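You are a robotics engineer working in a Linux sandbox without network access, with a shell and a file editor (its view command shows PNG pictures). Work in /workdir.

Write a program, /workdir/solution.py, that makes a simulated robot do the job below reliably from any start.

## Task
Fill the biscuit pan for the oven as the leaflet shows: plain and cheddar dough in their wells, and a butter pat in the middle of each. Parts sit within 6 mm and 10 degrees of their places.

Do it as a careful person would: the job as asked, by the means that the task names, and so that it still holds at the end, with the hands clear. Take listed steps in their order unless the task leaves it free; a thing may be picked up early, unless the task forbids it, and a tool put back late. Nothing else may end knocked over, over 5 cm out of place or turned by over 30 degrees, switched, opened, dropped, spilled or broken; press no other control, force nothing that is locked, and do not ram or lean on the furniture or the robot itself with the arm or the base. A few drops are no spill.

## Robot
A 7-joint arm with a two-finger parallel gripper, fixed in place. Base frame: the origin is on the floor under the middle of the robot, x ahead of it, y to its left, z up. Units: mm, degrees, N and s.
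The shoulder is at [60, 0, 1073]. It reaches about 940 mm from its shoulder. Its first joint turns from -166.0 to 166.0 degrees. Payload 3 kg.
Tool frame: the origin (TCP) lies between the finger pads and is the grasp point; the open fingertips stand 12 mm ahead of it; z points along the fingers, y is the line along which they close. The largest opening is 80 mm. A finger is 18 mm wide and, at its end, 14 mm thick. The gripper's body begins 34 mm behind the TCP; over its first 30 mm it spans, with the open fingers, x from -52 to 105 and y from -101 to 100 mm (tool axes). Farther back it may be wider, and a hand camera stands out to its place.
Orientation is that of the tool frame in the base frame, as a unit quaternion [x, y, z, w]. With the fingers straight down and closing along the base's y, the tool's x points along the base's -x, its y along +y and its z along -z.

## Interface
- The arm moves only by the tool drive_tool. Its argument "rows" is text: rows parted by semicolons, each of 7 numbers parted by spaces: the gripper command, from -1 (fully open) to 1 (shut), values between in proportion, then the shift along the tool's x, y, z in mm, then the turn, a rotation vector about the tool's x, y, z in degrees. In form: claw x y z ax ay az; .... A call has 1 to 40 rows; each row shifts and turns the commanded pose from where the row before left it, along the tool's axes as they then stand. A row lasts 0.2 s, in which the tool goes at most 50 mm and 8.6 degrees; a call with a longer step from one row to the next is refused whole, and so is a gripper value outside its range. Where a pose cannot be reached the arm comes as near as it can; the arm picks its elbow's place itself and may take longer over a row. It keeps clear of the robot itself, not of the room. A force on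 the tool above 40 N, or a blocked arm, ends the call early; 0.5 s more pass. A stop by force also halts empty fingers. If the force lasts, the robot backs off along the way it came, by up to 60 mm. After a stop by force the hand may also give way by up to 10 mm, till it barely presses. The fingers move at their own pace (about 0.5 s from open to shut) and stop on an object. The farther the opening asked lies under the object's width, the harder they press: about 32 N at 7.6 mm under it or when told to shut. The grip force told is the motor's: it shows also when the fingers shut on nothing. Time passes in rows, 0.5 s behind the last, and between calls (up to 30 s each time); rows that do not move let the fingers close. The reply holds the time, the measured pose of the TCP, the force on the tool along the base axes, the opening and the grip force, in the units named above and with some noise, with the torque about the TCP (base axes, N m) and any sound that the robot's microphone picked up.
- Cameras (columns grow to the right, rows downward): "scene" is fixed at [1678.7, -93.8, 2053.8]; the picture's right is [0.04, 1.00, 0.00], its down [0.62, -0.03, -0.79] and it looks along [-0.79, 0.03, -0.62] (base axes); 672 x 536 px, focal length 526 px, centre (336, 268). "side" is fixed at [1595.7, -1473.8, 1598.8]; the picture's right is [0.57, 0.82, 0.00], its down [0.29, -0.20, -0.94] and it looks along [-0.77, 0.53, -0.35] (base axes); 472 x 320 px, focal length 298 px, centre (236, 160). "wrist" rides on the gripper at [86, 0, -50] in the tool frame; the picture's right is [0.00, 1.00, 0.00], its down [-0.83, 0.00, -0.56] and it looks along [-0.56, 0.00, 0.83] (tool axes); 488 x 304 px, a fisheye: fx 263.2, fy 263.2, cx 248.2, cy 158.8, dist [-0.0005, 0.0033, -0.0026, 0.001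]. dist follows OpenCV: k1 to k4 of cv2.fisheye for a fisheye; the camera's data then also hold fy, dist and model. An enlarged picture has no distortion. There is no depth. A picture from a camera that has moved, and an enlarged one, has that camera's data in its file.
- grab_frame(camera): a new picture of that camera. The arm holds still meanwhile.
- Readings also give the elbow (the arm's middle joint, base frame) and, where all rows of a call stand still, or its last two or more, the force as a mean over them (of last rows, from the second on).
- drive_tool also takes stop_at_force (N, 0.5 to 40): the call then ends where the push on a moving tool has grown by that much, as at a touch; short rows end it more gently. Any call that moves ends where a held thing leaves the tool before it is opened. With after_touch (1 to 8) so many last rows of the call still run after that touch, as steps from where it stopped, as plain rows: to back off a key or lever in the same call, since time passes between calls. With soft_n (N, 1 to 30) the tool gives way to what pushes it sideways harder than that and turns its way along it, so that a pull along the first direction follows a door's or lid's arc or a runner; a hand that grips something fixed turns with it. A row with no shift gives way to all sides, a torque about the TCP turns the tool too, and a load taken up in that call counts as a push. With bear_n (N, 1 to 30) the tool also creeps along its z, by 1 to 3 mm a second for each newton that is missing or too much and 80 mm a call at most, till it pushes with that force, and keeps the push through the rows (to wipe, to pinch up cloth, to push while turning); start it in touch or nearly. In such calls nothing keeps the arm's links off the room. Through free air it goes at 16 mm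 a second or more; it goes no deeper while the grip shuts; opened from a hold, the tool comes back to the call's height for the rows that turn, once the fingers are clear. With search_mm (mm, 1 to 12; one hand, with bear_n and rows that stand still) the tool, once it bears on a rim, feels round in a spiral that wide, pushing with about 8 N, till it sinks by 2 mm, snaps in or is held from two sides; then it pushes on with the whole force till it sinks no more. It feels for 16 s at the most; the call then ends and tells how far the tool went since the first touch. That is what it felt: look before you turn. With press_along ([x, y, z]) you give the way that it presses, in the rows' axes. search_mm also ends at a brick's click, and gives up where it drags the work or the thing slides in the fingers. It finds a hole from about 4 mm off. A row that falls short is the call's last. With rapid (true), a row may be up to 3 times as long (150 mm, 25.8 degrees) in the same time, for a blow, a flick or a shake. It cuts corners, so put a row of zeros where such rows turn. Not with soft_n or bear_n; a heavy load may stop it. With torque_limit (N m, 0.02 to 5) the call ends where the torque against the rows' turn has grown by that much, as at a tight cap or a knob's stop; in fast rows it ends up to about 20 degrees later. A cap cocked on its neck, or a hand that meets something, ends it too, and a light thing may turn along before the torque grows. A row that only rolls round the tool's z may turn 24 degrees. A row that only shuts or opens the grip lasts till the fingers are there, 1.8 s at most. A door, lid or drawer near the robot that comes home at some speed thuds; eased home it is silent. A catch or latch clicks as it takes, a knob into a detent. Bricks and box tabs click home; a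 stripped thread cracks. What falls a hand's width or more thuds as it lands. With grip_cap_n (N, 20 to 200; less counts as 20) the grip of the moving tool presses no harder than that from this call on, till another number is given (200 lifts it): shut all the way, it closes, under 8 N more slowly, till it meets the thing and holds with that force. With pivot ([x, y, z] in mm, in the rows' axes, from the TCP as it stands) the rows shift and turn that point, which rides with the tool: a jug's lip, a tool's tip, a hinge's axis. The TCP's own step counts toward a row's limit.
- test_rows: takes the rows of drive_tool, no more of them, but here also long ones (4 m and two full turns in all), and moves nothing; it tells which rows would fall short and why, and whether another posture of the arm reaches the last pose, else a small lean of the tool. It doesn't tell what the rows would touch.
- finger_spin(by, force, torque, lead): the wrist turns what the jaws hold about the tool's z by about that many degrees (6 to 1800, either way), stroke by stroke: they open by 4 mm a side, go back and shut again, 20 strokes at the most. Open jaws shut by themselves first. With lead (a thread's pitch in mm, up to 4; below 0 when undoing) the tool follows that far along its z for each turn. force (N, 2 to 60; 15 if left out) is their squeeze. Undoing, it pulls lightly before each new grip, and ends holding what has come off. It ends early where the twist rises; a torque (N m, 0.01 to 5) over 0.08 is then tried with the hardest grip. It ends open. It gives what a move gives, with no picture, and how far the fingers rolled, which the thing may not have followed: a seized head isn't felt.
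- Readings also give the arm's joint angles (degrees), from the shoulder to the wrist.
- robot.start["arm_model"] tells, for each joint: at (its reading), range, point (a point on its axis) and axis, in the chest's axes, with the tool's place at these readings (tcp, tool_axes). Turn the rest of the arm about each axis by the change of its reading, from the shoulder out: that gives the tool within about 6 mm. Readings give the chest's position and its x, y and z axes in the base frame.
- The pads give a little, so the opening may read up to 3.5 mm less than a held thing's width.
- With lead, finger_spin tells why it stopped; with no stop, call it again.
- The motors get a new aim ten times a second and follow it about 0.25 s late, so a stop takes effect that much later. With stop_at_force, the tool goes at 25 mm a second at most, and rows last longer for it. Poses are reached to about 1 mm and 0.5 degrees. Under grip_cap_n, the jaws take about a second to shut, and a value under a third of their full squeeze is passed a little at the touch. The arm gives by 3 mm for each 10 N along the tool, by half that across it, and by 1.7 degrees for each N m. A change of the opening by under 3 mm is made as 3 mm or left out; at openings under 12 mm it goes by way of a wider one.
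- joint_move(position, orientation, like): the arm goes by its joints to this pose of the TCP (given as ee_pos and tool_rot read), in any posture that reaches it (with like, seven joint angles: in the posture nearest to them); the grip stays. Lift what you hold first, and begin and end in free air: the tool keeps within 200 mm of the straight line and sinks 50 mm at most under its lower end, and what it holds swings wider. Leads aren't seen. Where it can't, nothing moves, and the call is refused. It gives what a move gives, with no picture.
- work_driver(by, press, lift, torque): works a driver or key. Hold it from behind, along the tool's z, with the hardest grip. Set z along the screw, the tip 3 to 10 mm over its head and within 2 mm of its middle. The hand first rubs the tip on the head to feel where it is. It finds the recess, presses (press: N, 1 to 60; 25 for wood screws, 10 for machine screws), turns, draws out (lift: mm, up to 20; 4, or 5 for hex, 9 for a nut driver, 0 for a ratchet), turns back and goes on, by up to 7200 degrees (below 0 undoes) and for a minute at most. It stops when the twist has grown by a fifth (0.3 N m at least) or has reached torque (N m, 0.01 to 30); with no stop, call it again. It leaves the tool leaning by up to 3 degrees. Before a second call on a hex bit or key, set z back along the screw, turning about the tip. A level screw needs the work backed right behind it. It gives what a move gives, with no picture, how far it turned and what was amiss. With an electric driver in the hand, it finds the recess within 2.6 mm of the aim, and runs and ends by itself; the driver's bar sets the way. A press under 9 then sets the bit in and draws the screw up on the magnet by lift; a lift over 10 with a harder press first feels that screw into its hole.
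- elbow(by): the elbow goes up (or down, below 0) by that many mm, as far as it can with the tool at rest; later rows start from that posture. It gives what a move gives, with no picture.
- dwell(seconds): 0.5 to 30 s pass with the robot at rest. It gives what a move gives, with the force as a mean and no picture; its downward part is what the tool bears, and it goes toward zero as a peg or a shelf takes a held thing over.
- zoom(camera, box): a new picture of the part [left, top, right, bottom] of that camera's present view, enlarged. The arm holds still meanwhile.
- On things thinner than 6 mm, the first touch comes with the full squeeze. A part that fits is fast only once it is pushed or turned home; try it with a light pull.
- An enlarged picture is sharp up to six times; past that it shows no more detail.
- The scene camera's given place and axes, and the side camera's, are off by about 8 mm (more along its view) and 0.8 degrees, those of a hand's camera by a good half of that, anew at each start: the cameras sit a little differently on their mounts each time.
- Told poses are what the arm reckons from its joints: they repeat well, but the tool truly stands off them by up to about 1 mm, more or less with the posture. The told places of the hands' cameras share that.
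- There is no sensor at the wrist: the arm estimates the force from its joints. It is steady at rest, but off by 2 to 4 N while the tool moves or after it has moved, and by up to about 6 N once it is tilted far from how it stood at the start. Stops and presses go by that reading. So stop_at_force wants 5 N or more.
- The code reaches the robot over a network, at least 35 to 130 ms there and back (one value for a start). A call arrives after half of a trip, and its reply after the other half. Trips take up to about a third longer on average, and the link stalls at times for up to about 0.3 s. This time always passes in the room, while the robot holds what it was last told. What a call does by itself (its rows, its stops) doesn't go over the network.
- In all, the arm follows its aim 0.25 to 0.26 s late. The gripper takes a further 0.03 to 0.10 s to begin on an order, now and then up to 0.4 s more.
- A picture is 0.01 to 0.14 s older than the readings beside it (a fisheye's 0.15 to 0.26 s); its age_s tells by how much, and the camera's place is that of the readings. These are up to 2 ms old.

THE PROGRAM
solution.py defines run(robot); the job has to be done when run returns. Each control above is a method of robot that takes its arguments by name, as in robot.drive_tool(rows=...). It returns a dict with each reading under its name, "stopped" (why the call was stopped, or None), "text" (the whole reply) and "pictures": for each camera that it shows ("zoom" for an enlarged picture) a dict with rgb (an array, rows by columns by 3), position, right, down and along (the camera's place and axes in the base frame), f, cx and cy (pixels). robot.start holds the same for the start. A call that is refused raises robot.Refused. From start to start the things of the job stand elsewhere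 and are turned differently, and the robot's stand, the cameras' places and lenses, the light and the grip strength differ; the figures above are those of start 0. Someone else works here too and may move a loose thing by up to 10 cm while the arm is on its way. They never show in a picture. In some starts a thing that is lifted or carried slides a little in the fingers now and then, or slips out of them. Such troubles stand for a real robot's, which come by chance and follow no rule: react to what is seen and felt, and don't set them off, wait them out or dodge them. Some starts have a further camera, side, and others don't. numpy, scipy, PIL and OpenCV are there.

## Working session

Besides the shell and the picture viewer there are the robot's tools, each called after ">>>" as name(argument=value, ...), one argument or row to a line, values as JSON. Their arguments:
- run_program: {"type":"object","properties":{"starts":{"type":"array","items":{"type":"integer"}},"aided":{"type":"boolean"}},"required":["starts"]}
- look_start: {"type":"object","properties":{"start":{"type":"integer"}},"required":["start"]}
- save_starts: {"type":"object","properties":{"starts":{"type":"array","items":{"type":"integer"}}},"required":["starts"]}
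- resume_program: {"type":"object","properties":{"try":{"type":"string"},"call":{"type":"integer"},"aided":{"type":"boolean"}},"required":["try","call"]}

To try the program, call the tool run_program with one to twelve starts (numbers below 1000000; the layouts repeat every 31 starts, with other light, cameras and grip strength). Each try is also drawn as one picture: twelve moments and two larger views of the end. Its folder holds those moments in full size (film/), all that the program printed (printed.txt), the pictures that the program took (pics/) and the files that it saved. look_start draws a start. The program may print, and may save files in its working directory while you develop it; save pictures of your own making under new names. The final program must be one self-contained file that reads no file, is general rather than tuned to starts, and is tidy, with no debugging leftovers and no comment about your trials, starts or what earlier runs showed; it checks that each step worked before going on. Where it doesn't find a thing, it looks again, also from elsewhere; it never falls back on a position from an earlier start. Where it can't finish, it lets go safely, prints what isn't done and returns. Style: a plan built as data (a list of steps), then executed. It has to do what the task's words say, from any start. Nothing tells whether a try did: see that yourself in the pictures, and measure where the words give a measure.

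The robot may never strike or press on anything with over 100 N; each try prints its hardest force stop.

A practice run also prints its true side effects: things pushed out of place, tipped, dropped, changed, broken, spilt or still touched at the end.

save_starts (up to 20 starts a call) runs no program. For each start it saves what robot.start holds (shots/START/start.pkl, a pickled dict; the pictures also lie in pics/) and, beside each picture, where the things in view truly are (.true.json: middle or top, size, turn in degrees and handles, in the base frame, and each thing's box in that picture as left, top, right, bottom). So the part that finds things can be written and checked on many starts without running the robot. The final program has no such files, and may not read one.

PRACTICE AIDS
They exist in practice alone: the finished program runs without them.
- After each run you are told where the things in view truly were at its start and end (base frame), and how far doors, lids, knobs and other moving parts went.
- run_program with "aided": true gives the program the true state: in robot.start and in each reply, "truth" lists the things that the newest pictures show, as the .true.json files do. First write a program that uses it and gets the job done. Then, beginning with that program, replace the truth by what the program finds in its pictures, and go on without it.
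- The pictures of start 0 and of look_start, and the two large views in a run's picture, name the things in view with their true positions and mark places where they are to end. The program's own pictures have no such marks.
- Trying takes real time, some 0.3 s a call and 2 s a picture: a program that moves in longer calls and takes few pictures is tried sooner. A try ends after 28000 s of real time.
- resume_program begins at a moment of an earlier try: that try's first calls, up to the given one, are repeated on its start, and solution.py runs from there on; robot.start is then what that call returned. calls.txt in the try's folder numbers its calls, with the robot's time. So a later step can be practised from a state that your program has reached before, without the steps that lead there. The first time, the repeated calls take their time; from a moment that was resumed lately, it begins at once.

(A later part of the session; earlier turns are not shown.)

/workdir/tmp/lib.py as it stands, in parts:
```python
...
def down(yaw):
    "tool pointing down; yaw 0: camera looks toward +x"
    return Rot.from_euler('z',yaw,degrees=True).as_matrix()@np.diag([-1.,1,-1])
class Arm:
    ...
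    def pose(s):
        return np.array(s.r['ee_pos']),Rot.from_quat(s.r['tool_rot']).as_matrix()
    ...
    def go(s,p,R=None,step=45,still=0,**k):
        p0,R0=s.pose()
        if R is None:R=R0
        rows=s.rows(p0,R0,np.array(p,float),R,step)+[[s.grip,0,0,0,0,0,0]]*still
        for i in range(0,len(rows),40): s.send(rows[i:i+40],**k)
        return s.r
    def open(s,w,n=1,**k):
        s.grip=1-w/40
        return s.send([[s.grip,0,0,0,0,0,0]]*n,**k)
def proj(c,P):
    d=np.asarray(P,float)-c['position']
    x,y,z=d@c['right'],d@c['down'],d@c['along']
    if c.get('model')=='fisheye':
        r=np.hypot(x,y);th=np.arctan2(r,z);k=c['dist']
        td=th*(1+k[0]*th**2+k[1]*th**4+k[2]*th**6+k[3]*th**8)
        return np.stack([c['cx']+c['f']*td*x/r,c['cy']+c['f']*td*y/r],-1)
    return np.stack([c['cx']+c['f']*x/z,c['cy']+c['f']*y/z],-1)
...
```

```bash
cd /workdir; ls runs/*/pics/*zoom.png | wc -l; python3 -c "
import glob,cv2,numpy as np
fs=sorted(glob.glob('runs/00[5678]*/pics/*zoom.png'))
print(len(fs))
fs=fs[::max(1,len(fs)//12)][:12]
print(fs)
g=[cv2.resize(cv2.imread(f),(488,488)) for f in fs]
g+=[g[0]*0]*(12-len(g))
cv2.imwrite('tmp/a.png',np.vstack([np.hstack(g[i:i+4]) for i in (0,4,8)]))
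"
python3 - <<'E'
import pickle,json
for i in range(31):
    s=pickle.load(open(f'/workdir/shots/{i}/start.pkl','rb'))
    t=json.load(open(f'/workdir/shots/{i}/pics/000_scene.true.json'))['things']
    p=[x for x in t if 'pan' in x['name']][0]
    print(i,s['chest position'],s['ee_pos'],s['joint angles'][6],round(s['pictures']['wrist']['f']),s['pictures']['wrist']['rgb'].shape[:2],p['centre'],p['yaw'])
E
```

```text
25
7
['runs/008_start0/pics/003_zoom.png', 'runs/008_start0/pics/006_zoom.png', 'runs/008_start0/pics/022_zoom.png', 'runs/008_start0/pics/024_zoom.png', 'runs/008_start0/pics/027_zoom.png', 'runs/008_start0/pics/028_zoom.png', 'runs/008_start0/pics/029_zoom.png']
0 [0.1, 0.1, 1073.1] [175.5, 451.9, 1016.1] 75.7 263 (304, 488) [470.0, 405.0, 748.0] 0.0
1 [-0.1, 0.0, 1073.1] [402.4, 25.0, 1044.8] 4.0 263 (304, 488) [470.0, 354.0, 748.0] 0.0
2 [-0.1, -0.1, 1073.2] [342.5, 442.7, 1056.4] 57.4 263 (304, 488) [520.0, 405.0, 748.0] 0.0
3 [-0.0, 0.1, 1073.0] [-11.8, 455.2, 1020.4] 84.8 263 (304, 488) [370.0, 354.0, 748.0] 0.0
4 [-0.1, -0.0, 1073.0] [415.7, 365.9, 1079.7] 45.8 263 (304, 488) [374.0, 358.0, 748.0] -1.0
5 [0.1, 0.1, 1073.0] [211.1, 361.9, 1000.3] 66.8 263 (304, 488) [370.0, 354.0, 748.0] 0.0
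6 [0.1, -0.0, 1073.1] [275.0, -365.9, 1003.4] -59.2 263 (304, 488) [618.0, -117.0, 748.0] -45.0
7 [0.0, -0.2, 1072.9] [156.6, 442.7, 1084.4] 77.5 263 (304, 488) [470.0, 354.0, 748.0] 0.0
8 [0.1, 0.0, 1073.0] [406.0, 264.9, 1059.4] 36.9 263 (304, 488) [420.0, 354.0, 748.0] 0.0
9 [0.1, -0.1, 1072.7] [108.1, 393.0, 1026.1] 80.5 263 (304, 488) [470.0, 355.0, 748.0] 0.0
10 [-0.0, 0.0, 1073.0] [66.6, 485.7, 1000.9] 87.5 263 (304, 488) [520.0, 405.0, 748.0] 0.0
11 [0.1, -0.1, 1072.9] [359.8, 145.6, 1081.0] 25.0 263 (304, 488) [520.0, 355.0, 748.0] 0.0
12 [0.1, -0.0, 1072.9] [291.7, 468.0, 1077.9] 63.6 263 (304, 488) [370.0, 404.0, 748.0] 0.0
13 [0.1, -0.1, 1073.2] [388.0, -191.0, 1003.5] -18.8 263 (304, 488) [548.0, -46.0, 748.0] -45.0
14 [0.2, 0.1, 1072.9] [276.3, 379.7, 1012.6] 60.2 263 (304, 488) [370.0, 454.0, 748.0] 0.0
15 [-0.0, -0.0, 1072.9] [375.0, 416.0, 1054.0] 52.9 263 (304, 488) [525.0, 372.0, 748.0] 0.0
16 [0.1, 0.0, 1073.1] [112.7, 539.5, 1056.4] 84.4 263 (304, 488) [420.0, 454.0, 748.0] 0.0
17 [-0.2, -0.0, 1073.1] [470.1, 179.3, 997.3] 23.6 263 (304, 488) [370.0, 404.0, 748.0] 0.0
18 [-0.0, -0.0, 1072.8] [387.1, 292.4, 1054.0] 41.8 263 (304, 488) [520.0, 304.0, 748.0] 0.0
19 [-0.1, -0.1, 1073.0] [127.2, 499.2, 987.3] 82.3 263 (304, 488) [420.0, 404.0, 748.0] 0.0
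20 [0.0, -0.1, 1073.1] [122.8, 483.3, 1008.4] 82.0 263 (304, 488) [470.0, 305.0, 748.0] 0.0
21 [0.0, -0.1, 1072.9] [227.3, 387.4, 995.6] 66.6 263 (304, 488) [370.0, 454.0, 748.0] 0.0
22 [-0.0, 0.1, 1073.1] [512.1, -111.5, 993.9] -8.9 263 (304, 488) [557.0, -45.0, 748.0] -43.0
23 [-0.1, -0.1, 1073.1] [431.1, 336.2, 1075.4] 42.3 263 (304, 488) [470.0, 404.0, 748.0] 0.0
24 [0.0, 0.1, 1073.0] [464.8, 214.2, 1007.2] 28.0 263 (304, 488) [470.0, 304.0, 748.0] 0.0
25 [0.1, 0.1, 1073.1] [81.7, 372.5, 1056.1] 80.7 263 (304, 488) [379.0, 470.0, 748.0] -2.0
26 [-0.0, -0.3, 1073.0] [514.1, 117.6, 992.9] 14.6 263 (304, 488) [420.0, 404.0, 748.0] 0.0
27 [0.1, -0.1, 1073.1] [366.7, 422.9, 1008.8] 54.0 263 (304, 488) [520.0, 405.0, 748.0] 0.0
28 [0.0, -0.1, 1073.0] [354.4, 138.8, 1059.8] 24.7 263 (304, 488) [470.0, 355.0, 748.0] 0.0
29 [0.0, -0.0, 1072.9] [439.4, 291.8, 1013.4] 37.6 263 (304, 488) [529.0, 340.0, 748.0] 1.0
30 [-0.1, -0.1, 1073.1] [53.4, 409.7, 1005.6] 81.9 263 (304, 488) [370.0, 305.0, 748.0] 0.0
```

View /workdir/tmp/a.png

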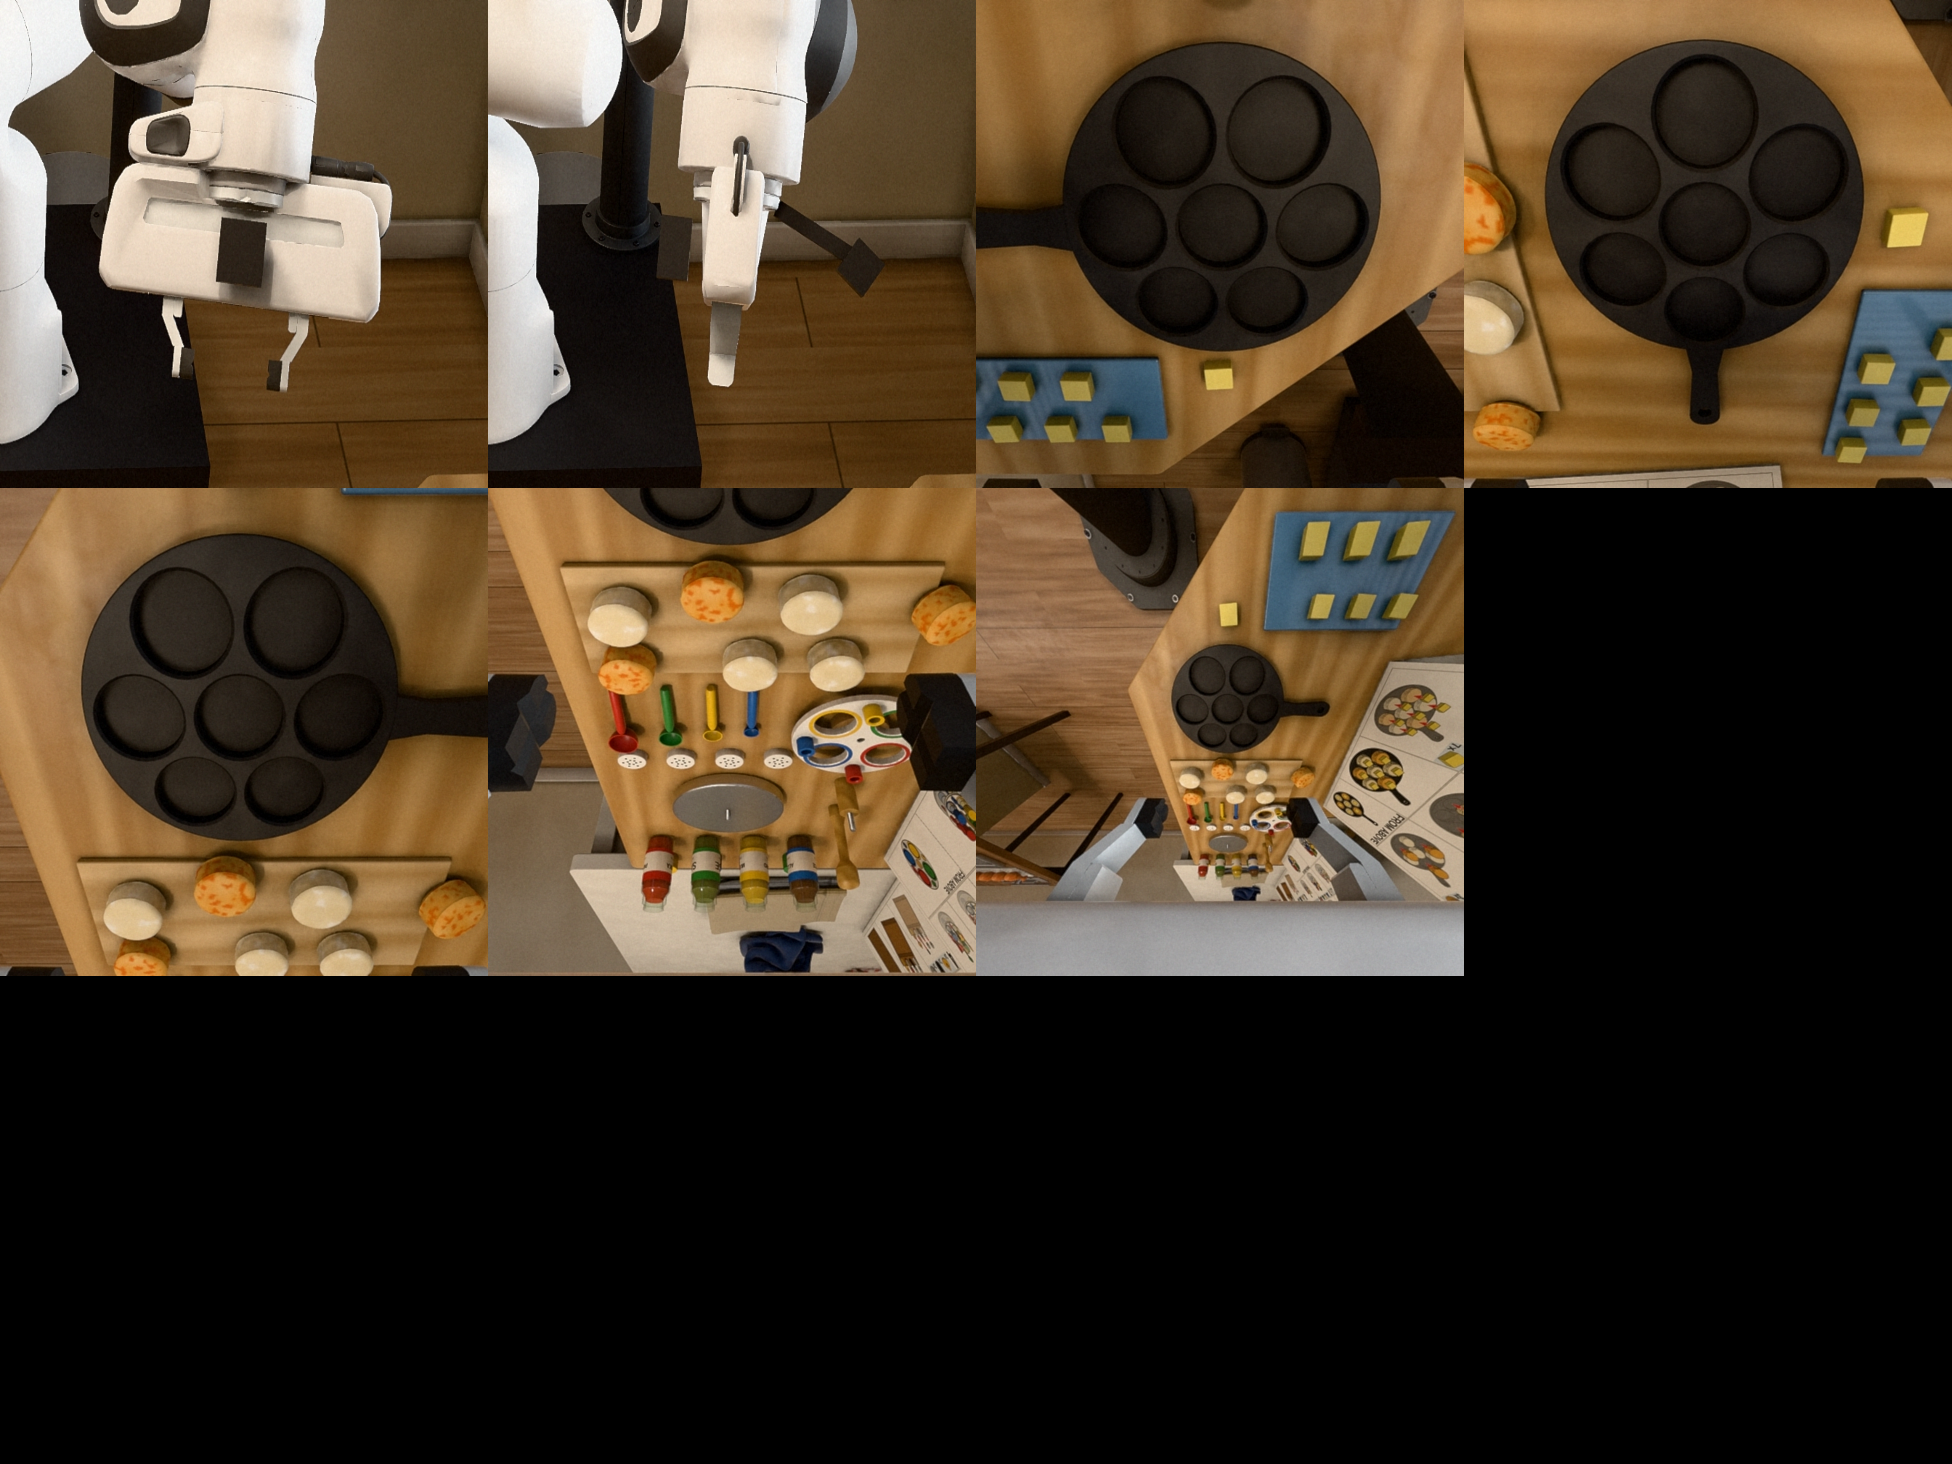

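```bash
cd /workdir; df -h . | tail -1; cat tmp/lib.py > solution.py; cat >> solution.py <<'E'
def run(robot):
    a=Arm(robot)
    T=robot.start['truth']
    pan=[t for t in T if 'pan' in t['name']][0]
    y=pan['yaw']; Z=Rot.from_euler('z',y,degrees=True).as_matrix()
    o=np.array(pan['centre'],float)-Z@[0,44.5,0]; o[2]=740
    log=[]
    def keep(tag,r,cam):
        log.append(dict(tag=tag,cam=r['pictures'][cam],pos=r['ee_pos'],rot=r['tool_rot'],truth=r.get('truth'),width=r['width'],t=r['t']))
    keep('scene',robot.start,'scene'); keep('wrist0',robot.start,'wrist')
    c=robot.start['pictures']['scene']; u=proj(c,o+Z@[120,387,133])
    l=int(np.clip(u[0]-85,0,672-170)); t=int(np.clip(u[1]-85,0,536-170))
    keep('leaflet',robot.zoom(camera='scene',box=[l,t,l+170,t+170]),'zoom')
    for i,(x,yy,h,d) in enumerate([(0,40,90,330),(110,20,0,330),(0,0,0,200),(200,60,90,330),(0,0,180,200),(-110,80,180,330),(-190,170,90,330)]):
        R=down(h+y); al=R@[-.5615,0,.8275]
        p=o+Z@[x,yy,15]-al*d-R@[86,0,-50]
        p0,R0=a.pose()
        if p0[2]<900: a.go([p0[0],p0[1],930])
        R0=a.pose()[1]
        cur=math.degrees(math.atan2(-R0[1,0],-R0[0,0]))
        if cur<-120: cur+=360
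        a.go((a.pose()[0]+p)/2*[1,1,0]+[0,0,960],down((cur+h+y)/2))
        a.go(p,R,still=2)
        if a.r['stopped'] or np.linalg.norm(a.pose()[0]-p)>3: print('off',i,a.r['stopped'],a.pose()[0]-p)
        keep(f'v{i}',robot.grab_frame(camera='wrist'),'wrist')
    pickle.dump(log,open('log.pkl','wb'))
E
```

```text
/dev/vda        252G  1.7G   80G   3% /
```

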